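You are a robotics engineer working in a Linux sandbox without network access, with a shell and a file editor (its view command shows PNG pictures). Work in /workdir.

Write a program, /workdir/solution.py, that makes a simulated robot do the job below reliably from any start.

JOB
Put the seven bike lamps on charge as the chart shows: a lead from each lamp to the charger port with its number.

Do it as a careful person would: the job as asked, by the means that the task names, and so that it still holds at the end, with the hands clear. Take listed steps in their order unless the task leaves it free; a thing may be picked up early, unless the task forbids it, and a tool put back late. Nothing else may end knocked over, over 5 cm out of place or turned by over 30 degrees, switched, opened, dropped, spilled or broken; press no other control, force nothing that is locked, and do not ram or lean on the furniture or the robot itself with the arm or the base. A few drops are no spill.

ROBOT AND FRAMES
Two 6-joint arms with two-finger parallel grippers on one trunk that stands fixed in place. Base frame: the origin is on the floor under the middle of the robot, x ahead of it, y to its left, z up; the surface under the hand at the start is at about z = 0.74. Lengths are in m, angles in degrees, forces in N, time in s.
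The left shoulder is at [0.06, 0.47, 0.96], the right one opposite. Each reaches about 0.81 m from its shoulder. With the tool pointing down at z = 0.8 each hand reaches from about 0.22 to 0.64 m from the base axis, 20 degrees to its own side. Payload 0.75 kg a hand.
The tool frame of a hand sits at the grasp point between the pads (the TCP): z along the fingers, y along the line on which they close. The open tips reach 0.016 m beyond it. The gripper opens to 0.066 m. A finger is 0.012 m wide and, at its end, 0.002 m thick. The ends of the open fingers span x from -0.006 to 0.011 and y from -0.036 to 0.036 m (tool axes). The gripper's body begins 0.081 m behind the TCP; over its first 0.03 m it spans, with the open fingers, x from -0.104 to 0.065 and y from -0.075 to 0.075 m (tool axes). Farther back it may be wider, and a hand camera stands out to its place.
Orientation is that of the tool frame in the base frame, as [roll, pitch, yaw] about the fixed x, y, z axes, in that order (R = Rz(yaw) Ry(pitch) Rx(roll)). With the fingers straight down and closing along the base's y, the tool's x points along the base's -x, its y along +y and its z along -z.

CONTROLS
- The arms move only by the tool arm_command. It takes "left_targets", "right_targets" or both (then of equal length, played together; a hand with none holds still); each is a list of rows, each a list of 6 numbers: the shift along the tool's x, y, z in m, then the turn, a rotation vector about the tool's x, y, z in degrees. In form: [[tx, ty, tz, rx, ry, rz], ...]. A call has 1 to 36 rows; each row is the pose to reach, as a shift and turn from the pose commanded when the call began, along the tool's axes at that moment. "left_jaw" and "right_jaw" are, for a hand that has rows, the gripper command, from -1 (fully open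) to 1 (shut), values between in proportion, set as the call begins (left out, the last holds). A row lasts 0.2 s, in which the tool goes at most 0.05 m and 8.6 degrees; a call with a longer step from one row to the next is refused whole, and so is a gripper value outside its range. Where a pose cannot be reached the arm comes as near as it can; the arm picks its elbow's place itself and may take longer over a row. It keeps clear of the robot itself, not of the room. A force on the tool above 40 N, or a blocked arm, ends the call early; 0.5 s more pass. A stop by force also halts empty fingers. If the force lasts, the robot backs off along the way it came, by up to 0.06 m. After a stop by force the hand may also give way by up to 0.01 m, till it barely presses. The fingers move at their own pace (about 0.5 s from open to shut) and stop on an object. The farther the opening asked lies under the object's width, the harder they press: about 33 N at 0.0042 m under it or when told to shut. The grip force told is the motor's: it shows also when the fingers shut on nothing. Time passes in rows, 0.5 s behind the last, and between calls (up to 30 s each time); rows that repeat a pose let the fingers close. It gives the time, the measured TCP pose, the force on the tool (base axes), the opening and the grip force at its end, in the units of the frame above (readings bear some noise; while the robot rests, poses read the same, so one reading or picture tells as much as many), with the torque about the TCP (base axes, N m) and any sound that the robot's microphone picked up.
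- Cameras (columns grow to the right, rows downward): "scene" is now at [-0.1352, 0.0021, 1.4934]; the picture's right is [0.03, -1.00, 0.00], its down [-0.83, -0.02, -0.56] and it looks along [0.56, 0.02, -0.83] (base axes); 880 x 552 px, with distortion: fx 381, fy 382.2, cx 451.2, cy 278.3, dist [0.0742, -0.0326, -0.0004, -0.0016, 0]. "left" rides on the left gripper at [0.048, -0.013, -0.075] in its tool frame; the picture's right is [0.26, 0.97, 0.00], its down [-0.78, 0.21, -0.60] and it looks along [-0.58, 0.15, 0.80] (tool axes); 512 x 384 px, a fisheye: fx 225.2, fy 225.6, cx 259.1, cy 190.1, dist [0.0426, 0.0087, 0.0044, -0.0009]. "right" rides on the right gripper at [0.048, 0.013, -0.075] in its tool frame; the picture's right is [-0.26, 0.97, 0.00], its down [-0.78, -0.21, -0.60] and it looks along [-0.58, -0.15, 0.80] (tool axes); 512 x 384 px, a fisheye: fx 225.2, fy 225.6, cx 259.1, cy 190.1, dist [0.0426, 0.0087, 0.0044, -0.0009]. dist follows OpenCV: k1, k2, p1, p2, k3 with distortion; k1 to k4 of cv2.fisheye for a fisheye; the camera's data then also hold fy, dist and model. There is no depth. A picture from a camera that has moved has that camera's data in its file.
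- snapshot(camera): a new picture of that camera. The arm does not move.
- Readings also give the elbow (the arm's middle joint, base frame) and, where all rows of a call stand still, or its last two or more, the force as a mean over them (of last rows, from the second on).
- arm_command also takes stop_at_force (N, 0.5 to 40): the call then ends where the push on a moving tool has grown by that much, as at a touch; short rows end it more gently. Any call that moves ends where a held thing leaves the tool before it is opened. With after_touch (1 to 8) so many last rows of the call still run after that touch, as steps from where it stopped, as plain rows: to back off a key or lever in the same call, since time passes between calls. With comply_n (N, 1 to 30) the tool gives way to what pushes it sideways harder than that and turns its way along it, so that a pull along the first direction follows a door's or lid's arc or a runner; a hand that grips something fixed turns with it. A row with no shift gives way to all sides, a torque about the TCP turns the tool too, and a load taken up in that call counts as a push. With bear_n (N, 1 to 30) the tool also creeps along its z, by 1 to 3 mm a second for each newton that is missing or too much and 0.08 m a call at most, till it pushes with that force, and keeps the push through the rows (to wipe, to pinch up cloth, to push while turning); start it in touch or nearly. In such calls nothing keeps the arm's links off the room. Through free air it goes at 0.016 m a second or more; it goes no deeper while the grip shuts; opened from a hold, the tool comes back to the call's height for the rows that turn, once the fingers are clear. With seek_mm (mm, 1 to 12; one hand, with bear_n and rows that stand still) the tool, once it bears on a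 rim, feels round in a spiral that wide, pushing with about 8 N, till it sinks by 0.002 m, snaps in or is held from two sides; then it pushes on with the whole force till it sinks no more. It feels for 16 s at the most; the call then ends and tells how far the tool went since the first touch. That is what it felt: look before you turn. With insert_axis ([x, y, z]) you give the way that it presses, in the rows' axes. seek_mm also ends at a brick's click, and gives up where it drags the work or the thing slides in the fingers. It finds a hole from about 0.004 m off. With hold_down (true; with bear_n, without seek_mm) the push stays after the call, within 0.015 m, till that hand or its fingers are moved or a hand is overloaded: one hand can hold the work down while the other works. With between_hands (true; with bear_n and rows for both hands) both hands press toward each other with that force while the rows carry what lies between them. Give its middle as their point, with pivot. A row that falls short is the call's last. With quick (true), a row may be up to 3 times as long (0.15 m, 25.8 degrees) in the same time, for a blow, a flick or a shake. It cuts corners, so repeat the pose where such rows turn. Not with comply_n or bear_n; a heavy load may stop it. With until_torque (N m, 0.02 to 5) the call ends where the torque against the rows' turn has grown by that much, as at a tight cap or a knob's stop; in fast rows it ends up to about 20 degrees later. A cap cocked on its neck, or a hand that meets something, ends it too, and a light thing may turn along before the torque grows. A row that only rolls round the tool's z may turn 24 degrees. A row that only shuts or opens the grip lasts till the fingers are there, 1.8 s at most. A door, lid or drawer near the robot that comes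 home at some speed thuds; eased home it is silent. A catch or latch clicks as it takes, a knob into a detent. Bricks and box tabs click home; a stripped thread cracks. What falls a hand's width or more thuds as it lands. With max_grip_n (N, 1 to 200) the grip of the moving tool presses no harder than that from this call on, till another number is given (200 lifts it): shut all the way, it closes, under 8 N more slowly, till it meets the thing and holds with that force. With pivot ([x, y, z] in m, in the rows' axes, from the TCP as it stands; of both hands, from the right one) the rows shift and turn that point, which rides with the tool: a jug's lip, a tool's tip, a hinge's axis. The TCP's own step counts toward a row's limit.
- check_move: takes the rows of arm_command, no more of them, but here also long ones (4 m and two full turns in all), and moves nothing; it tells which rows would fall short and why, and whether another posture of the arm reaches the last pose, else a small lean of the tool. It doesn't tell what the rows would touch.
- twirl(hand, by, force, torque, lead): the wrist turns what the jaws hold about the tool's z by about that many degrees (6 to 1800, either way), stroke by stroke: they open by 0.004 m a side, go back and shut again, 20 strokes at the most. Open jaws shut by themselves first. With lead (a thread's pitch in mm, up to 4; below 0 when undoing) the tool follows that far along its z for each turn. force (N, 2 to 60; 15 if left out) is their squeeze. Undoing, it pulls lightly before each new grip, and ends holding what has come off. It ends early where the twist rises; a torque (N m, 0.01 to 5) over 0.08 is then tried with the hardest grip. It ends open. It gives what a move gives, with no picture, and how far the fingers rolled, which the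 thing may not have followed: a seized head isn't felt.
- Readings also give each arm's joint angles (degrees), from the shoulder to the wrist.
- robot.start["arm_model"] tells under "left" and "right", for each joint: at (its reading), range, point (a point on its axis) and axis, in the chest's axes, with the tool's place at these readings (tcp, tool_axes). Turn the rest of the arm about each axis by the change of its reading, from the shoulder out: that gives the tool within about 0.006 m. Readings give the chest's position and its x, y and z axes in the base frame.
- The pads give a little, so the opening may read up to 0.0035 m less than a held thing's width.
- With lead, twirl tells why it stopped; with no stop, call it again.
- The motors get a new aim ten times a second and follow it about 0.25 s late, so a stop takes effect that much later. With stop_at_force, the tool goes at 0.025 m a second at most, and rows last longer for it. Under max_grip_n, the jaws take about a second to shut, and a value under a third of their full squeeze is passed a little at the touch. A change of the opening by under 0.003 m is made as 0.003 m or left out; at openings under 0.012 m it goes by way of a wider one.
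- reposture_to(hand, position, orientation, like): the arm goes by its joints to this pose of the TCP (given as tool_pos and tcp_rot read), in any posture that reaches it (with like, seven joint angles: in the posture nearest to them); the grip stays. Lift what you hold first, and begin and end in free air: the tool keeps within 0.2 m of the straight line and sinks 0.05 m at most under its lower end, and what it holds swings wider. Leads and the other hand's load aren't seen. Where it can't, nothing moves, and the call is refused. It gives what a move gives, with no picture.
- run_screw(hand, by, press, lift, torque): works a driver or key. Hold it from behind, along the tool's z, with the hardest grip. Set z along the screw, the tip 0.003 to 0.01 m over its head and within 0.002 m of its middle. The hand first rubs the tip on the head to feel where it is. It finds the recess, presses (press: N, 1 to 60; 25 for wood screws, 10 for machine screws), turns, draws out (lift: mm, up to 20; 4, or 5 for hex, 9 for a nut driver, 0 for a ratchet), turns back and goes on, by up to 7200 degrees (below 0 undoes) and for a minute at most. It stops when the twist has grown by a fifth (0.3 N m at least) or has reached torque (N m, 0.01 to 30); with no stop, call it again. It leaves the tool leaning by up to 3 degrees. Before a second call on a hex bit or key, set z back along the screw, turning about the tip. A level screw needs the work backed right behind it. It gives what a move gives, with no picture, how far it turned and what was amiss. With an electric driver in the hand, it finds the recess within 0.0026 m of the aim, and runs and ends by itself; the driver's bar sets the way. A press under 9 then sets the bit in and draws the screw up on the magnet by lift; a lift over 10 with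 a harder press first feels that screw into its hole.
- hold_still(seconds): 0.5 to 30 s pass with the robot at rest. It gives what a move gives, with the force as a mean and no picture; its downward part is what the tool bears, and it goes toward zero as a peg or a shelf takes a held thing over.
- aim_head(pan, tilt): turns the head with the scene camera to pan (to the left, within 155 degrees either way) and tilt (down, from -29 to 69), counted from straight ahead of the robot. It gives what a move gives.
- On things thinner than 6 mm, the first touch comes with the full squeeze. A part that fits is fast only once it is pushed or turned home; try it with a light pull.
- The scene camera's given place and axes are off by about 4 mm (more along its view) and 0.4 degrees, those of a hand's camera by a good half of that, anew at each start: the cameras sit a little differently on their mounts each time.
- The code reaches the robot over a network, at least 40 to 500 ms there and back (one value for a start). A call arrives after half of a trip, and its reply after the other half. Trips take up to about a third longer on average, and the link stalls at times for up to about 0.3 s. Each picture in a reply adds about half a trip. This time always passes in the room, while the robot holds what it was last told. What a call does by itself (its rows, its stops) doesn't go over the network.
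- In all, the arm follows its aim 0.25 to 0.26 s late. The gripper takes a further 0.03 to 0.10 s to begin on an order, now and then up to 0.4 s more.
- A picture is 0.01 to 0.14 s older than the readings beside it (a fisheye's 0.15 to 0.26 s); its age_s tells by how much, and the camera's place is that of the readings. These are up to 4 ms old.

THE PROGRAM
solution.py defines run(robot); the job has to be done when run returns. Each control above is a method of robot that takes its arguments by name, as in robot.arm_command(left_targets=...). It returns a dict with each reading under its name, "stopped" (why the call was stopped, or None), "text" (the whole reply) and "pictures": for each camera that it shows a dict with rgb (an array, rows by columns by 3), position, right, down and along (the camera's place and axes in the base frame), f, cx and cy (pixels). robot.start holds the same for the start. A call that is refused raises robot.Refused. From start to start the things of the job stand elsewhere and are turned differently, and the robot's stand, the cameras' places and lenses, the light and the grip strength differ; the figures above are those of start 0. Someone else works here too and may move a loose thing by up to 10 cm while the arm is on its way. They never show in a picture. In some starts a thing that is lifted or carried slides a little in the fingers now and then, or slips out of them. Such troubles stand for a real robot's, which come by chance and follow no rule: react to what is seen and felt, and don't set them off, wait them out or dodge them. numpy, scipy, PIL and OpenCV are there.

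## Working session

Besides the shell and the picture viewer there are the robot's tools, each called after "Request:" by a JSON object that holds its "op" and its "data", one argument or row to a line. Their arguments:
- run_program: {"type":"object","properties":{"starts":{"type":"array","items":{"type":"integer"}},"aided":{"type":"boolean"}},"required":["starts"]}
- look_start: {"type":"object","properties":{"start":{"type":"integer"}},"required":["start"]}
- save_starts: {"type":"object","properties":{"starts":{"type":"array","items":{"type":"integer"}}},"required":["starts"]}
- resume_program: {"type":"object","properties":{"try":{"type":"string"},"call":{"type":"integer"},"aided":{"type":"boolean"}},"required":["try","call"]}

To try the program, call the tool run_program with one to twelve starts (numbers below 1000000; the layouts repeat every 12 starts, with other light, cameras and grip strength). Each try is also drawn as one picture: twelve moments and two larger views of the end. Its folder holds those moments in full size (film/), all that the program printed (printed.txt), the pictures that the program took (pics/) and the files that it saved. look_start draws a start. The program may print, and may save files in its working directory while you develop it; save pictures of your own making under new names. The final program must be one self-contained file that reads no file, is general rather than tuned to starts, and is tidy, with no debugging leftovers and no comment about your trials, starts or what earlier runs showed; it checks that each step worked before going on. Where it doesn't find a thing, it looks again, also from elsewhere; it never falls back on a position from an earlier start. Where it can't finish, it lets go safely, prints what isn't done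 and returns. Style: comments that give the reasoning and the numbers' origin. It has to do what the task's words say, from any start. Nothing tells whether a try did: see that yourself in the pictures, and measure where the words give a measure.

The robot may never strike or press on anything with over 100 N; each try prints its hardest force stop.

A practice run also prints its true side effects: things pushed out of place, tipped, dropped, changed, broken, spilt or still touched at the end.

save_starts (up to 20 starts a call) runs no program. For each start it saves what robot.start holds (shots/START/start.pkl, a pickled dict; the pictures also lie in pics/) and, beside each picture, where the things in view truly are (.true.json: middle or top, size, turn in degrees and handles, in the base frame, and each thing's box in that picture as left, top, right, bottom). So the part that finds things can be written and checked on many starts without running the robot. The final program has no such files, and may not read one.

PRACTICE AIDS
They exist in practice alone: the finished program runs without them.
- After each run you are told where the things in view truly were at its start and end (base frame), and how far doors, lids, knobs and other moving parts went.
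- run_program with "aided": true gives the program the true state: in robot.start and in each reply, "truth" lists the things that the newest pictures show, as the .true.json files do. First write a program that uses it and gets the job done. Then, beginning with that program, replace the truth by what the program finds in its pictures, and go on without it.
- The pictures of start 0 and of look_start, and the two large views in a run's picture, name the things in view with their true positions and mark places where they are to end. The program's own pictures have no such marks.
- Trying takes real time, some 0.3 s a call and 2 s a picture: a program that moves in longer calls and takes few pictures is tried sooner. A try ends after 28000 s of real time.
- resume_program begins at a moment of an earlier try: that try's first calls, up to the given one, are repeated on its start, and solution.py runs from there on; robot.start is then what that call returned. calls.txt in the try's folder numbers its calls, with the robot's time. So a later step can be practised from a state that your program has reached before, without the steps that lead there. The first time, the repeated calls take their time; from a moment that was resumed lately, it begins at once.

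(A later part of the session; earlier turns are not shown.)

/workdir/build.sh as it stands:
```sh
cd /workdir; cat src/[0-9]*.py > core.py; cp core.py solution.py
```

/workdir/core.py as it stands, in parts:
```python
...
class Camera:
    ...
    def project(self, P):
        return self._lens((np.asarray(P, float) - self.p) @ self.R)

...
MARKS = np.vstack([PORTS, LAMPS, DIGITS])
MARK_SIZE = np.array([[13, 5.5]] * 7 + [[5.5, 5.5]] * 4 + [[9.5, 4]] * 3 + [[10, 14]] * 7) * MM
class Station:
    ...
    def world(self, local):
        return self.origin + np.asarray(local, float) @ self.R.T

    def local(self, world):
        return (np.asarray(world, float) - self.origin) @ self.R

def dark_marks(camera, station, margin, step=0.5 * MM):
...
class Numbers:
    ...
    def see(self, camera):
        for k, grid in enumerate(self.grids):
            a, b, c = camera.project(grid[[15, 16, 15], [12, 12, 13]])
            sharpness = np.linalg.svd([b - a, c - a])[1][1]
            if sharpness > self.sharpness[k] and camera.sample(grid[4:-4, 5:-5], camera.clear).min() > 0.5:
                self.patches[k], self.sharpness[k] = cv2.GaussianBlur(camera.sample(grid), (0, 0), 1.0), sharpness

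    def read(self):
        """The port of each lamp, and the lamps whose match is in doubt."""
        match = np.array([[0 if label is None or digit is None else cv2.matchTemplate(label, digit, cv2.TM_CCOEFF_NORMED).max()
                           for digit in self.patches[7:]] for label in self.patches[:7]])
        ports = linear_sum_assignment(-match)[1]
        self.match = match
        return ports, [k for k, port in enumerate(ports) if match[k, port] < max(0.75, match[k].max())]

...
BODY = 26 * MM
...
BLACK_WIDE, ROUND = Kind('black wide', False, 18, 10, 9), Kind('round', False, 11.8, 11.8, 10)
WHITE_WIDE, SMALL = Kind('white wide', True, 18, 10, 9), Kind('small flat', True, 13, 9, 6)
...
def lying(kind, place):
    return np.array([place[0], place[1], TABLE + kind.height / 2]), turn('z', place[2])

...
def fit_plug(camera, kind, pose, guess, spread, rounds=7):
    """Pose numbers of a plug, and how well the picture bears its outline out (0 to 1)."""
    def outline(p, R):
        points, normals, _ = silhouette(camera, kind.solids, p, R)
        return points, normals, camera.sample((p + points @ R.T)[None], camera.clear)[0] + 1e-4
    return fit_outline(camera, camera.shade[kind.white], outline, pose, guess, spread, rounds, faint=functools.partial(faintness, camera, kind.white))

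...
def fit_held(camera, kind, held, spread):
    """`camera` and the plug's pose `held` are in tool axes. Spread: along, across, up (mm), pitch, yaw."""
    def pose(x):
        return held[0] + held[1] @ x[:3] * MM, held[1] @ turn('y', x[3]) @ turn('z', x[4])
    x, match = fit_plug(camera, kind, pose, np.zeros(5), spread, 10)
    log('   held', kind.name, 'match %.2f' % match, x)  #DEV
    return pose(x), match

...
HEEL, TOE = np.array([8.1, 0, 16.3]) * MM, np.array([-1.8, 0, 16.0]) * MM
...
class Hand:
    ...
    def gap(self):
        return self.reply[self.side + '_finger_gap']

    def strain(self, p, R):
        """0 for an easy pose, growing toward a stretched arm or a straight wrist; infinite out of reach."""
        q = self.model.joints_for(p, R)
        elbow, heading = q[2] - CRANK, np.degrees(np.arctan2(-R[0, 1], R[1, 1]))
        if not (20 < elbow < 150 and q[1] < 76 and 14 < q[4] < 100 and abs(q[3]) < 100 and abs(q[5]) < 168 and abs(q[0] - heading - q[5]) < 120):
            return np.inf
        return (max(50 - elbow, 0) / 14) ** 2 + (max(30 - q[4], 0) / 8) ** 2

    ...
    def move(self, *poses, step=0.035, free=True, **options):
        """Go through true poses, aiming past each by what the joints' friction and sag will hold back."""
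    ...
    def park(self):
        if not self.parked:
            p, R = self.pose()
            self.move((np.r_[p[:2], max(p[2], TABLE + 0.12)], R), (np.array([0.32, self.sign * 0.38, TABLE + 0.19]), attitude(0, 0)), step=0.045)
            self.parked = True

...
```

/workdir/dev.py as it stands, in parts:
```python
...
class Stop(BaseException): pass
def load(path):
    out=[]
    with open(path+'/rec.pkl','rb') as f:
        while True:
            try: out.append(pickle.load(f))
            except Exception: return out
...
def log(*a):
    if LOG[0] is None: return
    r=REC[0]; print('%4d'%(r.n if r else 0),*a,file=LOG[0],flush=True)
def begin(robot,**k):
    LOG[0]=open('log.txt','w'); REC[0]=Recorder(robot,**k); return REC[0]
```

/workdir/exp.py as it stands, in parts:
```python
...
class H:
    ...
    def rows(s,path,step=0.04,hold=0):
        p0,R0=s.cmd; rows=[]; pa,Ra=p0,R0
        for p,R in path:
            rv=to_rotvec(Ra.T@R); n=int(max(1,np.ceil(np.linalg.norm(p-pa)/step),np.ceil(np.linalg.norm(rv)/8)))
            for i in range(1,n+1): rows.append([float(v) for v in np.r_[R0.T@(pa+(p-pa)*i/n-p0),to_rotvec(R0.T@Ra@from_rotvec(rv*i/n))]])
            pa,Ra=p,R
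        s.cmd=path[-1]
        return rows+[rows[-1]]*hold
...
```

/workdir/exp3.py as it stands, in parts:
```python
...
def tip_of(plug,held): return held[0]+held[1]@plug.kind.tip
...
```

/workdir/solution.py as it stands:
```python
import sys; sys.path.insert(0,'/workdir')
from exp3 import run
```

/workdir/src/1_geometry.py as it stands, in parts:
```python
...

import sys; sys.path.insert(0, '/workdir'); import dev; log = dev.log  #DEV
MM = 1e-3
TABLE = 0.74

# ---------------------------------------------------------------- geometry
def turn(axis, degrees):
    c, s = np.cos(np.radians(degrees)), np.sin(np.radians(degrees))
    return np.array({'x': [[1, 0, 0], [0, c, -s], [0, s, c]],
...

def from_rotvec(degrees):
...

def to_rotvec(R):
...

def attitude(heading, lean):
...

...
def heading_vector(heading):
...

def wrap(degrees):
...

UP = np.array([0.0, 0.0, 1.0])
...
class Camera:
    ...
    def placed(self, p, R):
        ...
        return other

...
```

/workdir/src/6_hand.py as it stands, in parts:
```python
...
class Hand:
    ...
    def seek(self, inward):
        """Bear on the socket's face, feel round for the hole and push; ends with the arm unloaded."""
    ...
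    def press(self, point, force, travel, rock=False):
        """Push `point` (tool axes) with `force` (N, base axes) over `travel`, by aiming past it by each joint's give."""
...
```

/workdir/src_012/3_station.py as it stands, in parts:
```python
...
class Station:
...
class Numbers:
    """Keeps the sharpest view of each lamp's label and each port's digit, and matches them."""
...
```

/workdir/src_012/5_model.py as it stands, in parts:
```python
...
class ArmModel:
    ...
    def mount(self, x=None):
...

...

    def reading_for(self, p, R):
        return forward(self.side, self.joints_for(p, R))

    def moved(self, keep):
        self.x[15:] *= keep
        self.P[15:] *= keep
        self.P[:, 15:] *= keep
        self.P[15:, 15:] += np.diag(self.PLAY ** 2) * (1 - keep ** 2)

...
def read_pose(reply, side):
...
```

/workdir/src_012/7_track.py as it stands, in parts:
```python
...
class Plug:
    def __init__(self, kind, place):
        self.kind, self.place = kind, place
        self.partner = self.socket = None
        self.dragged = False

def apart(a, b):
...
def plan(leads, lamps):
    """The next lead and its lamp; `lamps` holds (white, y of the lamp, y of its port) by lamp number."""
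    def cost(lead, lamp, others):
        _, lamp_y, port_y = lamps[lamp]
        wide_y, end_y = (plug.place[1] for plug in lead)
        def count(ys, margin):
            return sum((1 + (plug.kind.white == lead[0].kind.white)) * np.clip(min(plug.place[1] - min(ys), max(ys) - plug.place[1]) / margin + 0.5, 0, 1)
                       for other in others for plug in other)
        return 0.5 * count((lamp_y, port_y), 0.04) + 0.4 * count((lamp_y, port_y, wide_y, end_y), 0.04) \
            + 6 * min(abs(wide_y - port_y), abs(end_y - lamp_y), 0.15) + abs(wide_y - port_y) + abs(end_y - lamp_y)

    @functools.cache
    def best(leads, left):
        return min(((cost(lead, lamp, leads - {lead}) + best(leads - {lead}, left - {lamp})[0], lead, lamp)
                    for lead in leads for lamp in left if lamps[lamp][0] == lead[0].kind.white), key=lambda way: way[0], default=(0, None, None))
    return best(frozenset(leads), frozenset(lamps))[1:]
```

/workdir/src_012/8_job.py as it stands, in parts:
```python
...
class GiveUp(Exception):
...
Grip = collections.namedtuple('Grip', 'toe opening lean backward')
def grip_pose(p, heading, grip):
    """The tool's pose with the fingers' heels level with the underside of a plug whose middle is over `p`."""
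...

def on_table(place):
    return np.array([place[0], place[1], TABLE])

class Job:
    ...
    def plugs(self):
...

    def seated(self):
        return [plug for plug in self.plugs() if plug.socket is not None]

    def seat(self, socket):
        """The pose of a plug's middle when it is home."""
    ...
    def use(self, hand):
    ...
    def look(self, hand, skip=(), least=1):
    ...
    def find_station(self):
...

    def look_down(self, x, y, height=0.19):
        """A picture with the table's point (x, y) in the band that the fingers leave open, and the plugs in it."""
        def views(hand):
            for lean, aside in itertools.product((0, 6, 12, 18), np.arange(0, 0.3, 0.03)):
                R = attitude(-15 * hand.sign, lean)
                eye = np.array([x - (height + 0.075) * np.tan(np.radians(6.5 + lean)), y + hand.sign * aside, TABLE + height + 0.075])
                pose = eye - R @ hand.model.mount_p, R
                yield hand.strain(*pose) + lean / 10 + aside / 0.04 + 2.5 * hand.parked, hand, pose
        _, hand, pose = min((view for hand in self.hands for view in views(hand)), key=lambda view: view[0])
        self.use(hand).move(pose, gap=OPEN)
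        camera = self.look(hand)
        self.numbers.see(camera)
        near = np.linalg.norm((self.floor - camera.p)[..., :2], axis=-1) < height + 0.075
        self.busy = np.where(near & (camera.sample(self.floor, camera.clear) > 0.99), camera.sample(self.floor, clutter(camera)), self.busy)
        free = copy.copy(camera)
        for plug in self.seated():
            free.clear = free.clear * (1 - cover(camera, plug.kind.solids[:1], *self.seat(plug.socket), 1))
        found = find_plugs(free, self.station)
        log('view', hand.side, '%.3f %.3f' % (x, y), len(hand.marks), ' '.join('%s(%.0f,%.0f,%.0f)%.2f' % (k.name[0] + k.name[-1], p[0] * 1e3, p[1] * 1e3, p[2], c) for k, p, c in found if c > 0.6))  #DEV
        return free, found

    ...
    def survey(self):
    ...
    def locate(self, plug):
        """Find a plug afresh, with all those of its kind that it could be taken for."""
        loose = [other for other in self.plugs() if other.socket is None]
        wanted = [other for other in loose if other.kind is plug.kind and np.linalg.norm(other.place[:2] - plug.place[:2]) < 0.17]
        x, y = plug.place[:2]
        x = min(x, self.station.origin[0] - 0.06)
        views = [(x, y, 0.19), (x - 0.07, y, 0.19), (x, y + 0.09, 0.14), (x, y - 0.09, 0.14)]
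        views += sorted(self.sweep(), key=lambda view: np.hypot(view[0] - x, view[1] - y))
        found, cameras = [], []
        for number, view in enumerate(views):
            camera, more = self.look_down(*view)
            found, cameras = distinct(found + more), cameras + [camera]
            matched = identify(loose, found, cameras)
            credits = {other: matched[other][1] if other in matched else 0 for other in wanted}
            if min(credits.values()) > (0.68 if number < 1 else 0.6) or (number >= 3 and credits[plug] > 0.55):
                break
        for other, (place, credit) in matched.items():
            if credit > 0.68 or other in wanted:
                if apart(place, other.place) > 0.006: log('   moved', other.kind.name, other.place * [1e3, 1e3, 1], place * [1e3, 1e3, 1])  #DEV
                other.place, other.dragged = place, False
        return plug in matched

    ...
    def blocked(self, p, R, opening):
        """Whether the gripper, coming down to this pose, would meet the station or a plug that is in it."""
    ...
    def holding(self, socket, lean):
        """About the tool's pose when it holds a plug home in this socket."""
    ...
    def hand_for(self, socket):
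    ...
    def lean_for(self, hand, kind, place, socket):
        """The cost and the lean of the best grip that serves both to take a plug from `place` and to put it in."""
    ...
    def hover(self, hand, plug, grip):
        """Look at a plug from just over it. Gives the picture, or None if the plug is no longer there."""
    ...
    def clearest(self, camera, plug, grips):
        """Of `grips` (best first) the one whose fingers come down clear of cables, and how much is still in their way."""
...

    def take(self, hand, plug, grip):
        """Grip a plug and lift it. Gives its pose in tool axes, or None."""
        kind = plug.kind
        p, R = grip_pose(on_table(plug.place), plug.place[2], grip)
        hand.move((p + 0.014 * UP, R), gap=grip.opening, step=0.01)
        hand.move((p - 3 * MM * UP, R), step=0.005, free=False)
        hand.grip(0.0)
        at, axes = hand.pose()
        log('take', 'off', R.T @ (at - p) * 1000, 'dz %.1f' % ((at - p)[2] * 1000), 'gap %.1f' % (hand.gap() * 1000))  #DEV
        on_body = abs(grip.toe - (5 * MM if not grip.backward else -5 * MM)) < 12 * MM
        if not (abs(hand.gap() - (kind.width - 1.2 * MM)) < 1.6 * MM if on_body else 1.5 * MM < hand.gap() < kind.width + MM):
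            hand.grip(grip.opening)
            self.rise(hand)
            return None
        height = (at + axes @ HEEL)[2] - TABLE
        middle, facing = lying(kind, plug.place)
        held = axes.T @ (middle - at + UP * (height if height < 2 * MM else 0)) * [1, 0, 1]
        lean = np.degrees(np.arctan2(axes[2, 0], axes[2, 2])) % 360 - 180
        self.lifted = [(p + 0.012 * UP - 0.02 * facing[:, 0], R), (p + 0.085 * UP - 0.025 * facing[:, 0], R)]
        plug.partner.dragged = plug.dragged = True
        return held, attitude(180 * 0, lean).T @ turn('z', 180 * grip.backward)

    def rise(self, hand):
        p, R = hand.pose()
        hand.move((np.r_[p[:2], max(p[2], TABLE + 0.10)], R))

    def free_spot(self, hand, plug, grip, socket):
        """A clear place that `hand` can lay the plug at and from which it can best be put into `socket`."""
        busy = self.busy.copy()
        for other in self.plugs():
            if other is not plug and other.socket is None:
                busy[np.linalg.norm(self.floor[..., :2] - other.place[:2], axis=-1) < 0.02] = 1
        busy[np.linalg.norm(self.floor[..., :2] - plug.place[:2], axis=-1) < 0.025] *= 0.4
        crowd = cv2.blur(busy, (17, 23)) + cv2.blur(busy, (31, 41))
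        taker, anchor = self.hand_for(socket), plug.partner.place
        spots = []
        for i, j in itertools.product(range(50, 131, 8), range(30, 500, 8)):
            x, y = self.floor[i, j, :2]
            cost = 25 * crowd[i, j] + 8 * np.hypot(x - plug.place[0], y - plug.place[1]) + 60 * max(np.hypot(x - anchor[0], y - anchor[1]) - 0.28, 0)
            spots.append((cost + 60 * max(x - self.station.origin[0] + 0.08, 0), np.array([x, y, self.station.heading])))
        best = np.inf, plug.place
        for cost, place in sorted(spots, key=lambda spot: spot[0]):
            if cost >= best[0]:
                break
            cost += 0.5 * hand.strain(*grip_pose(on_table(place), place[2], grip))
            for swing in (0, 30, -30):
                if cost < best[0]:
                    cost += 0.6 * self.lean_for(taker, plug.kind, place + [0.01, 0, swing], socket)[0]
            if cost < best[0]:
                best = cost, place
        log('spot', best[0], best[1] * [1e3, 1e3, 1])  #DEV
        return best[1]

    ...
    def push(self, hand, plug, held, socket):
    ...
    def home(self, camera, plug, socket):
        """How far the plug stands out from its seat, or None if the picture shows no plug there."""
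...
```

```bash
cd /workdir && python - <<'E'
p='src/5_model.py'; s=open(p).read()
a=s.index("    def reading_for("); b=s.index("    def moved(")
open(p,'w').write(s[:a]+s[b:])

p='src/7_track.py'; s=open(p).read()
s=s.replace("""        self.partner = self.socket = None
        self.dragged = False
""","""        self.partner = self.socket = None
        self.seated = self.dragged = False
""")
s=s.replace('''    """The next lead and its lamp; `lamps` holds (white, y of the lamp, y of its port) by lamp number."""''','''    """The leads in the order to take them, each with its lamp; `lamps` holds (white, y of the lamp, y of its port)."""''')
s=s.replace("return 0.5 * count((lamp_y, port_y), 0.04) + 0.4 * count(","return VAR['w'][0] * count((lamp_y, port_y), 0.04) + VAR['w'][1] * count(")
a=s.index("    @functools.cache")
s=s[:a]+'''    @functools.cache
    def best(leads, left):
        ways = [(cost(lead, lamp, leads - {lead}), (lead, lamp), best(leads - {lead}, left - {lamp}))
                for lead in leads for lamp in left if lamps[lamp][0] == lead[0].kind.white]
        return min(((now + later, [step] + steps) for now, step, (later, steps) in ways), key=lambda way: way[0], default=(0, []))
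    return best(frozenset(leads), frozenset(lamps))[1]

'''
open(p,'w').write(s)

p='src/8_job.py'; s=open(p).read()
s=s.replace("if plug.socket is not None]","if plug.seated]").replace("if other.socket is None]","if not other.seated]")
# look_down split
s=s.replace('''    def look_down(self, x, y, height=0.19):
        """A picture with the table's point (x, y) in the band that the fingers leave open, and the plugs in it."""
''','''    def from_above(self, x, y, height):
        """A picture with the table's point (x, y) in the band that the fingers leave open."""
''')
s=s.replace('''        camera = self.look(hand)
        self.numbers.see(camera)
        near =''','''        return self.look(hand)

    def look_down(self, x, y, height=0.19):
        """A picture from above, and the loose plugs in it."""
        camera = self.from_above(x, y, height)
        self.numbers.see(camera)
        near =''')
s=s.replace("log('view', hand.side, '%.3f %.3f' % (x, y), len(hand.marks), ","log('view', '%.3f %.3f' % (x, y), ")
a=s.index("    def take(")
s=s[:a]+'''    def take(self, hand, plug, grip):
        """Grip a plug. Gives its pose in tool axes, or None, with the hand raised again, if the fingers missed it."""
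        kind = plug.kind
        p, R = grip_pose(on_table(plug.place), plug.place[2], grip)
        hand.move((p + 0.014 * UP, R), gap=grip.opening, step=0.01)
        hand.move((p - 3 * MM * UP, R), step=0.005, free=False)
        hand.grip(0.0)
        hand.snapped = False
        at, axes = hand.pose()
        log('take', 'off', R.T @ (at - p) * 1000, 'dz %.1f' % ((at - p)[2] * 1000), 'gap %.1f' % (hand.gap() * 1000))  #DEV
        if not 1.5 * MM < hand.gap() < kind.width + 3.5 * MM:
            self.let_go(hand, grip.opening)
            return None
        height = (at + axes @ HEEL)[2] - TABLE
        middle = lying(kind, plug.place)[0]
        held = axes.T @ (middle - at + UP * (height if height < 2 * MM else 0)) * [1, 0, 1]
        lean = np.degrees(np.arctan2(axes[2, 0], axes[2, 2])) % 360 - 180
        plug.partner.dragged = plug.dragged = True
        return held, attitude(0, lean).T @ turn('z', 180 * grip.backward)

    def lift(self, hand, plug):
        """The first poses with a plug just gripped: back from under any cable that lies on its nose, then up."""
        p, R = hand.pose()
        back = -heading_vector(plug.place[2])
        return [(p + 0.012 * UP + 0.02 * back, R), (p + VAR['high'] * UP + 0.025 * back, R)]

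    def carry(self, hand, plug, poses):
        """Gives whether the plug came along all the way."""
        arrived = hand.move(*poses, step=0.025)
        plug.place = np.r_[hand.pose()[0][:2], plug.place[2]]
        return arrived and hand.gap() > 1.5 * MM

    def rise(self, hand):
        p, R = hand.pose()
        hand.move((np.r_[p[:2], max(p[2], TABLE + 0.10)], R))

    def let_go(self, hand, opening):
        hand.grip(opening)
        self.rise(hand)

    def free_spot(self, hand, plug, grip):
        """A clear place that `hand` can lay the plug at and from which it can best be put into its socket."""
        busy = self.busy.copy()
        for other in self.plugs():
            if other is not plug and not other.seated:
                busy[np.linalg.norm(self.floor[..., :2] - other.place[:2], axis=-1) < 0.02] = 1
        busy[np.linalg.norm(self.floor[..., :2] - plug.place[:2], axis=-1) < 0.025] *= 0.4
        crowd = cv2.blur(busy, (17, 23)) + cv2.blur(busy, (31, 41))
        taker, anchor = self.hand_for(plug.socket), plug.partner.place
        side = np.sign(MARKS[plug.socket, 1] - MARKS[plug.partner.socket, 1])
        keep_side = not plug.partner.seated and side * (plug.place[1] - anchor[1]) > 0
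        spots = []
        for i, j in itertools.product(range(50, 131, 8), range(30, 500, 8)):
            x, y = self.floor[i, j, :2]
            step = np.hypot(x - plug.place[0], y - plug.place[1])
            cost = 25 * crowd[i, j] + 8 * step + 100 * max(0.03 - step, 0) + 60 * max(np.hypot(x - anchor[0], y - anchor[1]) - 0.28, 0) \\
                + 100 * max(x - self.station.origin[0] + 0.08, 0) + 100 * keep_side * max(0.04 - side * (y - anchor[1]), 0)
            spots += [(cost + abs(swing) / 12, np.array([x, y, self.station.heading + swing])) for swing in (0, 35, -35, 70, -70)]
        best = np.inf, plug.place
        for cost, place in sorted(spots, key=lambda spot: spot[0]):
            if cost >= best[0]:
                break
            cost += 0.5 * hand.strain(*grip_pose(on_table(place), place[2], grip))
            for swing in (0, 30, -30):
                if cost < best[0]:
                    cost += 0.6 * min(self.lean_for(taker, plug.kind, place + [0.01, 0, swing], plug.socket)[0], 25)
            if cost < best[0]:
                best = cost, place
        log('spot', best[0], best[1] * [1e3, 1e3, 1])  #DEV
        return best[1]

    def lay_down(self, hand, plug, grip, way=()):
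        """Set the held plug down at a free spot, or, if it snags on the way there, under the hand."""
        if hand.gap() > 1.5 * MM:
            place = self.free_spot(hand, plug, grip)
            p, R = grip_pose(on_table(place), place[2], grip)
            high = max([pose[0][2] for pose in way] + [p[2] + 0.06])
            if self.carry(hand, plug, [*way, (np.r_[p[:2], high], R), (p + 0.015 * UP, R)]):
                plug.place = place
            else:
                at, R = hand.pose()
                p = np.array([min(at[0], self.station.origin[0] - 0.07), at[1], p[2]])
        if hand.gap() > 1.5 * MM:
            hand.move((p + MM * UP, R), step=0.006, free=False)
        self.let_go(hand, plug.kind.width + 10 * MM)
        plug.dragged = True
        self.robot.snapshot(camera='scene')  #DEV

    def shift(self, plug):
        """Move a plug that is out of its hand's reach, hemmed in or under a cable to a better place."""
        log('-- shift', plug.kind.name)  #DEV
        kind, options = plug.kind, []
        for hand, lean, backward in itertools.product(self.hands, (10, 18, 26, 34), (False, True)):
            for toe in (5 * MM, -14 * MM):
                grip = Grip(toe - 10 * MM * backward, kind.width + 9 * MM, lean, backward)
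                p, R = grip_pose(on_table(plug.place), plug.place[2], grip)
                if not self.blocked(p, R, grip.opening):
                    options.append((hand.strain(p, R) + ((lean - 22) / 12) ** 2 + 6 * backward + 2 * (toe < 0), hand, grip))
        cost, hand, grip = min(options, key=lambda option: option[0], default=(np.inf, None, None))
        if np.isinf(cost):
            raise GiveUp(f'a {kind.name} plug lies out of reach')
        camera = self.hover(hand, plug, grip)
        if camera is not None:
            toes = [5, 11, -1, 16, -14, -24]
            toes = toes[plug.misses % 6:] + toes[:plug.misses % 6]
            grips = [grip._replace(toe=(toe - 10 * grip.backward) * MM, opening=kind.width + more * MM) for toe in toes for more in (14, 9, 5)]
            grip = self.clearest(camera, plug, grips)[0]
            if self.take(hand, plug, grip) is None:
                plug.misses += 1
            else:
                self.lay_down(hand, plug, grip, self.lift(hand, plug))

    # ---- plugging in
    def sight(self, hand, plug, held):
        """Where the plug sits in the fingers now, or None if it has left them."""
        if hand.gap() < plug.kind.width - 4 * MM:
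            return None
        camera = self.look(hand, skip=[plug.socket] if self.miss(hand, plug, held)[0] < 0.016 else []).placed(*hand.model.mount())
        fit = fit_held(camera, plug.kind, held, [1.2, 0.3, 0.5, 2.5, 0.7])
        for spread in ([3, 0.3, 1.5, 7, 1], [6, 0.3, 3, 15, 1]):
            if fit[1] < 0.68:
                fit = max(fit, fit_held(camera, plug.kind, held, spread), key=lambda fit: fit[1])
        log('  see', self.miss(hand, plug, fit[0]) * 1000, hand.marks, 't', hand.reply['time'])  #DEV
        return fit[0] if fit[1] > 0.45 else None

    def miss(self, hand, plug, held):
        """From the plug's tip to the socket's mouth, in the station's axes."""
        p, R = hand.pose()
        return MARKS[plug.socket] - self.station.local(p + R @ tip_of(plug, held))

    def facing(self, plug, held, offset):
        """The tool's pose with the plug square to the station, its tip at `offset` (station's axes) from the socket."""
        R = self.station.R @ held[1].T
        return self.station.world(MARKS[plug.socket] + offset) - R @ tip_of(plug, held), R

    def offer(self, hand, plug, held, aim):
        """Bring the tip from the standoff to `aim`. Gives the plug's pose in the fingers, or None if it has left them."""
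        def creep(back, gain):
            miss = self.miss(hand, plug, held) + aim
            hand.creep(self.station.R @ np.r_[miss[0] - back, gain * miss[1:]])
        hand.move(self.facing(plug, held, aim + [-0.034, 0, 0.004]), self.facing(plug, held, aim + [-0.022, 0, 0]), step=0.01)
        held = self.sight(hand, plug, held)
        if held is None or np.isinf(hand.strain(*self.facing(plug, held, aim))):
            return None
        hand.move(self.facing(plug, held, aim + [-0.011, 0, 0]), step=0.003)
        creep(4 * MM, 0.8)
        creep(0, 0.6)
        held = self.sight(hand, plug, held)
        if held is not None and np.abs(self.miss(hand, plug, held) + aim).max() > 1.5 * MM:
            creep(0, 0.8)
            log('   again', self.miss(hand, plug, held) * 1000)  #DEV
        return held

    def push_home(self, hand, plug, held, pushes):
        inward, tip = self.station.inward, tip_of(plug, held)
        for force, rock in pushes:
            hand.press(tip, force * inward, 3 * MM * inward, rock)
            log('  press', force, rock, self.miss(hand, plug, held) * 1000, hand.reply[hand.side + '_wrist_force'])  #DEV
            if hand.snapped or hand.reply['stopped']:
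                break
        if not hand.reply['stopped']:
            hand.press(tip, 0 * inward, 0.01 * MM * inward)

    def withdraw(self, hand, plug, held):
        """Draw the tip clear of the socket, pulling harder only while it sticks."""
        for force in (1, 5, 9, 14, 20):
            if self.miss(hand, plug, held)[0] > 3 * MM:
                break
            hand.press(tip_of(plug, held), -force * self.station.inward, -8 * MM * self.station.inward)
            log('  pull', force, self.miss(hand, plug, held) * 1000)  #DEV

    def insert(self, hand, plug, held):
        """Carry the held plug to its socket and put it in. Gives whether it sits deep enough to be let go."""
        high = max(0.095, VAR['high']) - MARKS[plug.socket, 2]
        if not self.carry(hand, plug, self.lift(hand, plug) + [self.facing(plug, held, [-0.06, 0, high]), self.facing(plug, held, [-0.045, 0, 0.014])]):
            return False
        for aside, up in ((2.3, 0), (1.5, 0.8), (2.3, -0.8)):
            held = self.offer(hand, plug, held, np.array([-2, hand.sign * aside, up]) * MM)
            if held is None:
                return False
            t0 = hand.reply['time']  #DEV
            hand.seek(self.station.inward)
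            log('  SEEK', 'snap' if hand.snapped else 'no', self.miss(hand, plug, held) * 1000, '%.1fs' % (hand.reply['time'] - t0))  #DEV
            for pushes in ([(12, False)] * 2, [(12, True), (18, False), (18, True)], []):
                if hand.snapped:
                    return True
                held = self.sight(hand, plug, held)
                if held is None:
                    return False
                miss = self.miss(hand, plug, held)
                if miss[0] > (-1 if len(pushes) == 2 else -3) * MM or abs(miss[1]) > 2 * MM:
                    break
                if not pushes:
                    return True
                self.push_home(hand, plug, held, pushes)
            self.withdraw(hand, plug, held)
        return False

    def sitting(self, camera, plug):
        """The pose of the plug in its socket and how far it stands out, or None if the picture shows no plug there."""
        def pose(x):
            R = self.station.R @ turn('y', x[3]) @ turn('z', x[4])
            return self.station.world(MARKS[plug.socket] + [0, x[1] * MM, x[2] * MM]) - R[:, 0] * (BODY / 2 + x[0] * MM), R
        x, match = max((fit_plug(camera, plug.kind, pose, [out, 0, 0, -1, 0], [1.8, 1, 0.3, 1.5, 2], 10) for out in (1, 4.5)), key=lambda fit: fit[1])
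        log('  sitting', plug.kind.name, plug.socket, 'match %.2f' % match, x)  #DEV
        return (pose(x), x[0] * MM) if match > 0.5 else None

    def settle(self, hand, plug, grip):
        """Let go of a plug that is in its socket. Until it has snapped home, grip it afresh, free of any cant, and push."""
        opening, held = plug.kind.width + 7 * MM, None
        for pushes in ([(12, False), (18, False), (18, True), (24, False)],) * 3 + ([],):
            if not pushes and not hand.snapped:
                self.withdraw(hand, plug, held)
                self.back_out(hand, plug, grip)
                return False
            hand.grip(opening)
            p, R = hand.pose()
            hand.move((p + 0.02 * UP - 0.002 * self.station.inward, R), (p + 0.04 * UP, R), step=0.012)
            plug.place = np.r_[self.seat(plug.socket)[0][:2], self.station.heading]
            seen = self.sitting(self.look(hand, skip=[plug.socket]), plug)
            if seen is None or hand.snapped:
                self.rise(hand)
                return hand.snapped
            (middle, axes), _ = seen
            p, R = grip_pose(middle - UP * plug.kind.height / 2, self.station.heading, grip)
            hand.move((p + 0.014 * UP, R), step=0.01)
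            hand.move((p, R), step=0.004, free=False)
            hand.grip(0.0)
            p, R = hand.pose()
            held = R.T @ (middle - p) * [1, 0, 1], R.T @ axes
            log('  regrip gap %.1f' % (hand.gap() * 1000), held[0] * 1000)  #DEV
            self.push_home(hand, plug, held, pushes)

    def back_out(self, hand, plug, grip):
        p, R = hand.pose()
        plug.place = np.r_[p[:2], self.station.heading]
        self.lay_down(hand, plug, grip, [(p - 0.03 * self.station.inward + 0.015 * UP, R)])

    def find(self, plug):
        if not self.locate(plug):
            raise GiveUp(f'a {plug.kind.name} plug was not found again')

    def in_the_way(self, plug):
        """The loose plugs that the fingers could no longer get at once this one is in."""
        mouth = MARKS[plug.socket]
        return [other for other in self.plugs() if other is not plug and not other.seated
                and self.station.local(on_table(other.place))[0] > -0.06 and abs(self.station.local(on_table(other.place))[1] - mouth[1]) < 0.04]

    def connect(self, plug):
        kind, hand = plug.kind, self.hand_for(plug.socket)
        for other in self.in_the_way(plug):
            self.find(other)
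            if other in self.in_the_way(plug):
                self.shift(other)
        near = not VAR['pre']
        for attempt in range(8):
            log('== connect', kind.name, 'socket', plug.socket, 'attempt', attempt, 't', max(h.reply['time'] for h in self.hands), 'real', dev.real())  #DEV
            if dev.real() > LIMIT: raise dev.Stop()  #DEV
            self.find(plug)
            cost, lean = self.lean_for(hand, kind, plug.place, plug.socket)
            log('lean', cost, lean)  #DEV
            if cost > 12:
                self.shift(plug)
                continue
            if not near and np.linalg.norm(plug.partner.place[:2] - self.seat(plug.socket)[0][:2]) > 0.34 and not plug.partner.seated:
                near = True
                self.find(plug.partner)
                self.shift(plug.partner)
                continue
            toe = 8 * MM - 0.025 * np.tan(np.radians(max(19 - lean, 0)))
            grips = [Grip(toe - back * MM, kind.width + more * MM, lean, False) for back in (0, 3, 6) for more in (14, 9, 5)]
            camera = self.hover(hand, plug, grips[0])
            if camera is None:
                continue
            grip, in_the_way = self.clearest(camera, plug, grips)
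            if in_the_way > 15 and (attempt % 3 < 2 or np.isinf(in_the_way)):
                self.shift(plug)
                continue
            held = self.take(hand, plug, grip)
            if held is None:
                plug.misses += 1
                if plug.misses % 2 == 0:
                    self.shift(plug)
            elif abs(hand.gap() - kind.width + 1.3 * MM) > (0.9 if attempt < 4 else 1.6) * MM:
                self.lay_down(hand, plug, grip, self.lift(hand, plug))
            elif not self.insert(hand, plug, held):
                self.back_out(hand, plug, grip)
            elif self.settle(hand, plug, grip):
                plug.seated = True
                self.robot.snapshot(camera='scene')  #DEV
                return
        raise GiveUp(f'a {kind.name} plug would not go in')

    def check(self):
        """Look at every plug that was put in; one that is not seen in its socket in three views counts as loose again."""
        unseen = self.seated()
        for height in (0.13, 0.16, 0.11):
            due = sorted(unseen, key=lambda plug: plug.place[1])
            while due:
                x, y = due[0].place[:2]
                camera = self.from_above(x - 0.02, y + 0.03 * (height == 0.13), height)
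                for plug in [plug for plug in due if plug.place[1] < y + 0.07]:
                    due.remove(plug)
                    seen = self.sitting(camera, plug)
                    if seen is not None and seen[1] < 4 * MM:
                        unseen.remove(plug)
        for plug in unseen:
            log('LOOSE AGAIN', plug.kind.name, plug.socket)  #DEV
            plug.seated, plug.dragged = False, True

    def next_lead(self, skipped):
        """Share the lamps out among the leads not yet begun. Gives the lead to take now, its ends in their order."""
        begun = [lead for lead in self.leads if any(plug.seated for plug in lead)]
        lamps = {lamp: (lamp >= 4, self.seat(7 + lamp)[0][1], self.seat(port)[0][1]) for lamp, port in enumerate(self.ports)
                 if all(port != wide.socket for wide, _ in begun)}
        steps = plan([lead for lead in self.leads if lead not in begun], lamps)
        for (wide, end), lamp in steps:
            wide.socket, end.socket = self.ports[lamp], 7 + lamp
        log('plan', [(lead[0].kind.name[0], round(lead[0].place[1], 2), int(self.ports[lamp]) + 1) for lead, lamp in steps])  #DEV
        for lead in begun + [lead for lead, _ in steps]:
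            wide, end = lead
            if lead not in skipped and not (wide.seated and end.seated):
                end_first = wide.kind.white and self.seat(end.socket)[0][1] < wide.place[1] - 0.02
                return lead, (end, wide) if end_first else lead
        return None, ()

    def work(self):
        self.find_station()
        self.survey()
        for _ in range(3):
            tried = []
            for lead, ends in iter(lambda: self.next_lead(tried), (None, ())):
                tried.append(lead)
                try:
                    for plug in ends:
                        if not plug.seated:
                            self.connect(plug)
                except GiveUp as reason:
                    print('Put off:', reason)
                    log('PUT OFF', reason)  #DEV
            self.check()
            if len(self.seated()) == 14:
                return

def run(robot):
    robot = dev.begin(robot)  #DEV
    job = Job(robot)
    try:
        job.work()
    except GiveUp as reason:
        print('Not done:', reason)
    except dev.Stop: print('time cap')  #DEV
    print('seated', len(job.seated()), VAR, 'real', dev.real())  #DEV
    for hand in job.hands:
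        hand.park()
    robot.snapshot(camera='scene')  #DEV
'''
s=s.replace('''def on_table(place):''','''def tip_of(plug, held):
    return held[0] + held[1] @ plug.kind.tip

def on_table(place):''')
s=s.replace("if other is not plug and other.socket is None","if other is not plug and not other.seated")
open(p,'w').write(s)
p='src/7_track.py'; s=open(p).read()
s=s.replace("        self.seated = self.dragged = False\n","        self.seated = self.dragged = False\n        self.misses = 0\n")
open(p,'w').write(s)
p='src/1_geometry.py'; s=open(p).read()
s=s.replace("import dev; log = dev.log  #DEV\n","""import dev; log = dev.log  #DEV
N = dev.start_number(); LIMIT = 5700  #DEV
VAR = dict(high=(0.085, 0.16)[N % 2], w=((0.5, 0.4), (0.15, 1.0))[N // 2 % 2], pre=N // 4 % 3 == 1)  #DEV
""")
open(p,'w').write(s)
E
cat >> dev.py <<'E'
T0=time.time()
def real(): return int(time.time()-T0)
def start_number():
    import os
    try: return int(os.getcwd().split('start')[-1])
    except ValueError: return 0
E
sh build.sh; grep -n "socket is\|lifted" core.py; python - <<'E'
import sys; sys.path.insert(0,'/workdir')
import core, json, glob, numpy as np
from core import *
ports=[1,0,3,2,5,6,4]
print(open('shots/0/pics/'+[f for f in __import__('os').listdir('shots/0/pics') if 'scene' in f and 'true' in f][0]).read()[:600])
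E
```

```text
{"time_s": 0.0, "things": [{"name": "black charging lead", "centre": [0.313, 0.258, 0.743], "corners": [[0.406, 0.293, 0.746], [0.384, 0.328, 0.745], [0.239, 0.233, 0.746], [0.257, 0.203, 0.744]], "top_z": 0.746, "box": [319, 261, 366, 326]}, {"name": "wide flat plug", "centre": [0.4, 0.34, 0.745], "size": [0.018, 0.01, 0.045], "yaw": -54.0, "tilt": 90, "foot_top_z": [0.74, 0.75], "box": [310, 255, 322, 269]}, {"name": "round plug", "centre": [0.423, 0.305, 0.746], "size": [0.012, 0.011, 0.046], "yaw": -57.0, "tilt": 90, "foot_top_z": [0.74, 0.751], "box": [328, 248, 337, 262]}, {"name": "blac
```

```bash
cd /workdir && python - <<'E'
p='src/8_job.py'; s=open(p).read()
a=s.index("    def settle("); b=s.index("    def back_out(")
s=s[:a]+'''    def empty(self, camera, socket):
        """Whether the picture shows the socket's bare mouth."""
        marks = dark_marks(camera, self.station, 0.006)
        near = np.linalg.norm(marks[:, :2] - camera.project(self.station.world(MARKS[socket])), axis=1) < 4
        return bool((near & (marks[:, 2] > 0.7 * MARK_SIZE[socket, 0])).any())

    def release(self, hand, plug):
        """Let go of a plug that is in its socket and lift the fingers straight off it."""
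        hand.grip(plug.kind.width + 7 * MM)
        p, R = hand.pose()
        hand.move((p + 0.02 * UP - 0.002 * self.station.inward, R), (p + 0.04 * UP, R), step=0.012)
        plug.place = np.r_[self.seat(plug.socket)[0][:2], self.station.heading]
        plug.entered, plug.snapped = True, hand.snapped

    def finish(self, hand, plug, grip):
        """From just over a plug left in its socket: see that it is home, else grip it afresh, free of any cant, and push."""
        for pushes_left in (3, 2, 1, 0):
            camera = self.look(hand, skip=[plug.socket])
            seen = self.sitting(camera, plug)
            if seen is None or (plug.snapped and seen[1] < 3.5 * MM):
                plug.seated = plug.entered = plug.snapped and (seen is not None or not self.empty(camera, plug.socket))
                break
            middle, axes = seen[0]
            p, R = grip_pose(middle - UP * plug.kind.height / 2, self.station.heading, grip)
            hand.move((p + 0.014 * UP, R), step=0.01)
            hand.move((p, R), step=0.004, free=False)
            hand.grip(0.0)
            hand.snapped = False
            p, R = hand.pose()
            held = R.T @ (middle - p) * [1, 0, 1], R.T @ axes
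            log('  regrip gap %.1f' % (hand.gap() * 1000), held[0] * 1000)  #DEV
            if not pushes_left:
                plug.entered = False
                self.withdraw(hand, plug, held)
                self.back_out(hand, plug, grip)
                return
            self.push_home(hand, plug, held, [(12, False), (18, False), (18, True), (24, False)])
            self.release(hand, plug)
        self.rise(hand)

    def revisit(self, plug):
        hand = self.use(self.hand_for(plug.socket))
        lean = min((14, 20, 26), key=lambda lean: hand.strain(*self.holding(plug.socket, lean)))
        p, R = self.holding(plug.socket, lean)
        hand.move((p + 0.09 * UP, R), (p + 0.04 * UP, R), gap=plug.kind.width + 7 * MM)
        self.finish(hand, plug, Grip(7 * MM, plug.kind.width + 7 * MM, lean, False))

'''+s[b:]
s=s.replace('''            elif self.settle(hand, plug, grip):
                plug.seated = True
                self.robot.snapshot(camera='scene')  #DEV
                return
''','''            else:
                self.release(hand, plug)
                self.finish(hand, plug, grip)
                if plug.seated:
                    self.robot.snapshot(camera='scene')  #DEV
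                    return
''')
a=s.index("    def check("); b=s.index("    def next_lead(")
s=s[:a]+'''    def check(self):
        """Look over all the plugs that were put in, and go back to any that does not plainly sit home."""
        due = sorted(self.seated(), key=lambda plug: plug.place[1])
        doubtful = []
        while due:
            x, y = due[0].place[:2]
            camera = self.from_above(x - 0.02, y + 0.033, 0.13)
            while due and due[0].place[1] < y + 0.07:
                plug = due.pop(0)
                seen = self.sitting(camera, plug)
                if seen is None or seen[1] > 3.5 * MM:
                    doubtful.append(plug)
        for plug in doubtful:
            log('DOUBTFUL', plug.kind.name, plug.socket)  #DEV
            plug.seated, plug.dragged = False, True
            self.revisit(plug)

'''+s[b:]
s=s.replace('''            for pushes in ([(12, False)] * 2, [(12, True), (18, False), (18, True)], []):''','''            for depth, pushes in ((1 * MM, [(12, False)] * 2), (3 * MM, [(12, True), (18, False), (18, True)]), (3 * MM, [])):''')
s=s.replace("if miss[0] > (-1 if len(pushes) == 2 else -3) * MM or","if -miss[0] < depth or")
open(p,'w').write(s)
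p='src/7_track.py'; s=open(p).read()
s=s.replace("self.seated = self.dragged = False","self.dragged = self.entered = self.snapped = self.seated = False")
open(p,'w').write(s)
E
sed -i 's/plug.seated = plug.entered = plug.snapped/plug.seated = plug.snapped/; s/plug.entered, plug.snapped = True, hand.snapped/plug.snapped = hand.snapped/; /plug.entered = False/d' src/8_job.py; sed -i 's/ = self.entered//' src/7_track.py; grep -n entered src/*; sh build.sh
cat > /tmp/plan.py <<'E'
import sys; sys.path.insert(0,'/workdir')
import core, json, glob, numpy as np
from core import *
ports=[1,0,3,2,5,6,4]
lamps={l:(l>=4,MARKS[7+l,1]+.01,MARKS[p,1]+.01) for l,p in enumerate(ports)}
import os
for s in range(12):
    T=json.load(open(glob.glob(f'shots/{s}/pics/*scene*true*')[0]))['things']
    leads=[];names={}
    L=[i for i,t in enumerate(T) if 'lead' in t['name']]
    row=[]
    for k,i in enumerate(L):
        w='white' in T[i]['name']
        if i+2<len(T) and 'plug' in T[i+1]['name']: a,b=T[i+1]['centre'],T[i+2]['centre']; row.append('%s(%.2f,%.2f,%d)'%('W' if w else 'B',a[0],a[1],T[i+1]['yaw']+90))
        else: c=T[i]['centre']; a=[c[0]+.1,c[1]+.02]; b=[c[0]+.1,c[1]-.02]; row.append('W~%.2f'%c[1])
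        leads.append((Plug(WHITE_WIDE if w else BLACK_WIDE,np.r_[a[:2],0]),Plug(SMALL if w else ROUND,np.r_[b[:2],0])))
    if len(leads)<7: leads.append((Plug(WHITE_WIDE,np.r_[.43,-.26,0]),Plug(SMALL,np.r_[.43,-.30,0])))
    for w in (0,1):
        for n,l in enumerate(sorted([l for l in leads if l[0].kind.white==w],key=lambda l:-l[0].place[1])): names[l]='BW'[w]+str(n+1)
    print(s,' '.join(row))
    for w in ((0.5,0.4),(0.15,1.0)):
        core.VAR['w']=w; print('    ',' '.join('%s>%d'%(names[l],ports[k]+1) for l,k in plan(leads,lamps)))
E
python /tmp/plan.py
```

```text
0 B(0.40,0.34,36) B(0.42,0.13,-13) B(0.41,0.03,-23) B(0.48,-0.16,31) W(0.42,0.22,2) W~-0.09
     B2>3 W2>7 W1>6 B3>4 B1>1 B4>2 W3>5
     W2>7 B2>3 W1>6 B3>4 B1>1 B4>2 W3>5
1 B(0.45,0.36,-6) B(0.43,0.16,33) B(0.40,0.04,24) B(0.44,-0.13,32) W(0.47,0.26,-18) W~-0.07
     B2>1 B3>3 B4>4 W2>6 W1>7 B1>2 W3>5
     W2>6 B2>1 B3>3 B4>4 W1>7 B1>2 W3>5
2 B(0.45,0.38,15) B(0.45,0.13,-4) B(0.44,0.05,16) B(0.45,-0.15,29) W(0.43,0.24,-14) W~-0.09
     W2>7 W1>6 B2>1 B3>3 B4>4 W3>5 B1>2
     B2>1 B3>3 W2>6 B4>4 W1>7 W3>5 B1>2
3 B(0.49,0.33,1) B(0.39,0.15,12) B(0.45,0.04,5) B(0.41,-0.14,25) W(0.37,0.24,21) W~-0.08
     B2>3 W2>6 W1>7 B1>1 B3>2 B4>4 W3>5
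     B2>3 B3>4 W2>6 W1>7 B1>1 B4>2 W3>5
4 B(0.40,0.35,24) B(0.40,0.14,-34) B(0.47,0.06,0) B(0.47,-0.13,9) W(0.40,0.26,4) W~-0.10
     B2>1 B3>3 B4>4 W2>7 W3>5 W1>6 B1>2
     W2>6 B2>1 B3>3 B4>4 W3>5 W1>7 B1>2
5 B(0.47,0.39,-4) B(0.45,0.15,23) B(0.40,0.05,7) B(0.48,-0.16,-6) W(0.44,0.23,13) W~0.01
     W2>6 W1>7 B2>1 B1>2 B3>3 B4>4 W3>5
     W2>6 B2>1 B3>3 B4>4 W3>5 W1>7 B1>2
6 B(0.39,0.35,-7) B(0.45,0.16,3) B(0.46,0.06,-18) B(0.48,-0.16,-9) W(0.49,0.30,-25) W~-0.11
     B2>1 B3>3 B4>4 W2>7 W1>6 B1>2 W3>5
     W2>6 B2>1 B3>3 B4>4 W1>7 B1>2 W3>5
7 B(0.38,0.36,26) B(0.38,0.14,29) B(0.48,0.13,-6) B(0.40,-0.15,-39) W(0.48,0.27,-31) W~-0.10
     B2>1 B3>3 B4>4 W2>7 W1>6 B1>2 W3>5
     W2>6 B2>1 B3>3 B4>4 W1>7 B1>2 W3>5
8 B(0.50,0.35,7) B(0.41,0.14,-28) B(0.43,0.04,-23) B(0.46,-0.14,-11) W(0.45,0.24,3) W~-0.07
     B2>3 W2>6 W1>7 B1>1 B3>2 B4>4 W3>5
     B2>3 B3>4 W2>6 W1>7 B1>1 B4>2 W3>5
9 B(0.45,0.39,-10) B(0.43,0.16,17) B(0.45,0.08,6) B(0.45,-0.14,10) W(0.49,0.23,11) W~-0.06
     W2>6 W1>7 B2>1 B3>3 B4>4 W3>5 B1>2
     W2>6 B2>1 B3>3 B4>4 W1>7 W3>5 B1>2
10 B(0.42,0.37,-32) B(0.44,0.14,-22) B(0.41,0.05,-10) B(0.43,-0.15,4) W(0.47,0.24,-22) W~-0.03
     W2>6 W1>7 B2>1 B3>3 B1>2 B4>4 W3>5
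     B2>1 B3>3 W2>6 B4>4 W1>7 B1>2 W3>5
11 B(0.42,0.33,-2) B(0.47,0.15,-8) B(0.44,0.03,-12) B(0.46,-0.15,-6) W(0.50,0.23,-29) W~-0.10
     W2>7 B2>3 W1>6 B1>1 B3>4 B4>2 W3>5
     W2>7 B2>3 W1>6 B1>1 B3>4 B4>2 W3>5
```

```bash
cd /workdir && cat > fuzz.py <<'E'
"""Kinematic mock robot + random perception, to shake coding errors out of the control flow."""
import sys, time, pickle, importlib.util, collections; sys.path.insert(0,'/workdir')
import numpy as np, dev
from scipy.spatial.transform import Rotation
spec=importlib.util.spec_from_file_location('sol',sys.argv[3] if len(sys.argv)>3 else '/workdir/solution.py'); m=importlib.util.module_from_spec(spec); spec.loader.exec_module(m)
start=pickle.load(open('/workdir/shots/0/start.pkl','rb'))
class Mock:
    Refused=dev.Refused
    def __init__(s,rng,bad):
        s.start=start; s.rng=rng; s.bad=bad; s.r={k:v for k,v in start.items() if k!='pictures'}; s.r['time']=0; s.pose={h:m.read_pose(start,h) for h in ('left','right')}; s.kind=None; s.n=0
    def arm_command(s,**k):
        h='left' if 'left_targets' in k else 'right'; rows=np.array(k[h+'_targets']); assert 1<=len(rows)<=36 and np.isfinite(rows).all()
        prev=np.zeros(6)
        for row in rows:
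            assert np.linalg.norm(row[:3]-prev[:3])<=0.05 and np.linalg.norm(m.to_rotvec(m.from_rotvec(prev[3:]).T@m.from_rotvec(row[3:])))<=8.6; prev=row
        p,R=s.pose[h]; p,R=p+R@rows[-1,:3],R@m.from_rotvec(rows[-1,3:]); r=dict(s.r); r.pop('heard',None); r['stopped']=None; s.n+=1
        if h+'_jaw' in k:
            j=k[h+'_jaw']; assert -1<=j<=1; g=(1-j)/2*0.066
            if g==0: g=s.kind.width-0.0012 if s.rng.random()>s.bad*.5 else s.rng.choice([0,0.0024,s.kind.width+0.001,0.025])
            r[h+'_finger_gap']=g
        elif 0<r[h+'_finger_gap']<0.0175 and s.rng.random()<s.bad*.03: r[h+'_finger_gap']=0; r['stopped']='slip'
        if 'seek_mm' in k:
            if s.rng.random()>s.bad*.5: p=p+[0.008,-0.002*(1 if h=='left' else -1),0]; r['stopped']='sank'
            if s.rng.random()>s.bad*1.5: r['heard']='snap'; r['stopped']='sank'
        elif 'stop_at_force' in k: r['stopped']='force'; p,R=s.pose[h]
        elif sys._getframe(2).f_code.co_name=='press' and sys._getframe(2).f_locals['force'][0]>=0:
            p,R=s.pose[h]; r['stopped']='blocked'
            if s.rng.random()>s.bad*1.8: r['heard']='snap'
        s.pose[h]=p,R; r[h+'_tool_pos']=p.tolist(); r[h+'_tcp_rot']=Rotation.from_matrix(R).as_euler('xyz',degrees=True).tolist(); r['time']+=0.2*len(rows)+.7; s.r=r
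        return r
    def snapshot(s,camera): return {'pictures':start['pictures']}
    def aim_head(s,**k): return s.r
RAW=m.Camera(start['pictures']['left'])
def trial(seed):
    rng=np.random.default_rng(seed); bad=[0,0.2,0.5][seed%3]; robot=Mock(rng,bad)
    def look(s,station,skip=(),least=1):
        p,R=s.pose(); s.marks=list(range(10)); return RAW.placed(p+R@s.model.mount_p,R@s.model.mount_R)
    m.Hand.look=look
    J=m.Job
    def survey(s):
        s.ports=np.array([1,0,3,2,5,6,4]); s.leads=[]
        for w,y in zip((0,1,0,0,1,0,1),(.35,.24,.14,.04,-.06,-.15,-.27)):
            x,h=rng.uniform(.39,.49),rng.uniform(-35,35)
            a,b=m.Plug(m.WHITE_WIDE if w else m.BLACK_WIDE,np.array([x,y,h])),m.Plug(m.SMALL if w else m.ROUND,np.array([x,y-.04,h])); a.partner,b.partner=b,a; s.leads.append((a,b))
    def find_station(s): s.station=m.Station(.52,.01,0); s.numbers=m.Numbers(s.station)
    def locate(s,plug):
        robot.kind=plug.kind; s.from_above(min(plug.place[0],.46),plug.place[1],.19)
        if plug.dragged: plug.place=plug.place+rng.normal(size=3)*[.01,.02,20+80*bad]; plug.place[0]=min(plug.place[0],.49); plug.place[2]=m.wrap(plug.place[2]); plug.dragged=False
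        return rng.random()>bad*.05
    J.survey,J.find_station,J.locate=survey,find_station,locate
    def fit_plug(camera,kind,pose,guess,spread,rounds=7): robot.kind=kind; return np.array(guess,float),0.9 if rng.random()>bad*.3 else 0.3
    m.fit_plug=fit_plug; m.clutter=lambda c:np.zeros_like(c.grey)
    if hasattr(m,'dev'): m.dev.begin=lambda r:r
    m.run(robot); print('seed',seed,'bad',bad,'calls',robot.n,'sim %.0f'%robot.r['time'])
for seed in range(int(sys.argv[1]),int(sys.argv[2])):
    t=time.time(); trial(seed); print('  cpu %.0f'%(time.time()-t))
E
timeout 550 python fuzz.py 0 9
```

```text
seated 14 {'high': 0.085, 'w': (0.5, 0.4), 'pre': False} real 11
seed 0 bad 0 calls 259 sim 484
  cpu 11
Put off: a black wide plug was not found again
Put off: a black wide plug lies out of reach
Put off: a black wide plug lies out of reach
Put off: a black wide plug lies out of reach
Put off: a black wide plug lies out of reach
Put off: a black wide plug lies out of reach
seated 10 {'high': 0.085, 'w': (0.5, 0.4), 'pre': False} real 16
seed 1 bad 0.2 calls 224 sim 433
  cpu 5
Put off: a white wide plug lies out of reach
Put off: a black wide plug lies out of reach
Put off: a white wide plug lies out of reach
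Put off: a black wide plug lies out of reach
Put off: a white wide plug lies out of reach
Put off: a black wide plug lies out of reach
seated 11 {'high': 0.085, 'w': (0.5, 0.4), 'pre': False} real 29
seed 2 bad 0.5 calls 758 sim 1378
  cpu 13
Put off: a white wide plug lies out of reach
Put off: a white wide plug lies out of reach
Put off: a white wide plug lies out of reach
Put off: a white wide plug lies out of reach
Put off: a white wide plug lies out of reach
Put off: a white wide plug lies out of reach
seated 12 {'high': 0.085, 'w': (0.5, 0.4), 'pre': False} real 37
seed 3 bad 0 calls 223 sim 408
  cpu 8
Put off: a small flat plug was not found again
seated 14 {'high': 0.085, 'w': (0.5, 0.4), 'pre': False} real 46
seed 4 bad 0.2 calls 322 sim 584
  cpu 9
Put off: a small flat plug would not go in
Put off: a white wide plug lies out of reach
Put off: a round plug was not found again
Put off: a round plug lies out of reach
Put off: a small flat plug would not go in
Put off: a white wide plug lies out of reach
Put off: a round plug lies out of reach
Put off: a white wide plug lies out of reach
Put off: a white wide plug lies out of reach
Put off: a white wide plug lies out of reach
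Put off: a round plug lies out of reach
seated 11 {'high': 0.085, 'w': (0.5, 0.4), 'pre': False} real 62
seed 5 bad 0.5 calls 1153 sim 2046
  cpu 16
seated 14 {'high': 0.085, 'w': (0.5, 0.4), 'pre': False} real 71
seed 6 bad 0 calls 253 sim 466
  cpu 9
seated 14 {'high': 0.085, 'w': (0.5, 0.4), 'pre': False} real 79
seed 7 bad 0.2 calls 275 sim 504
  cpu 9
Put off: a black wide plug was not found again
Put off: a white wide plug was not found again
seated 14 {'high': 0.085, 'w': (0.5, 0.4), 'pre': False} real 109
seed 8 bad 0.5 calls 1252 sim 2227
  cpu 30
```

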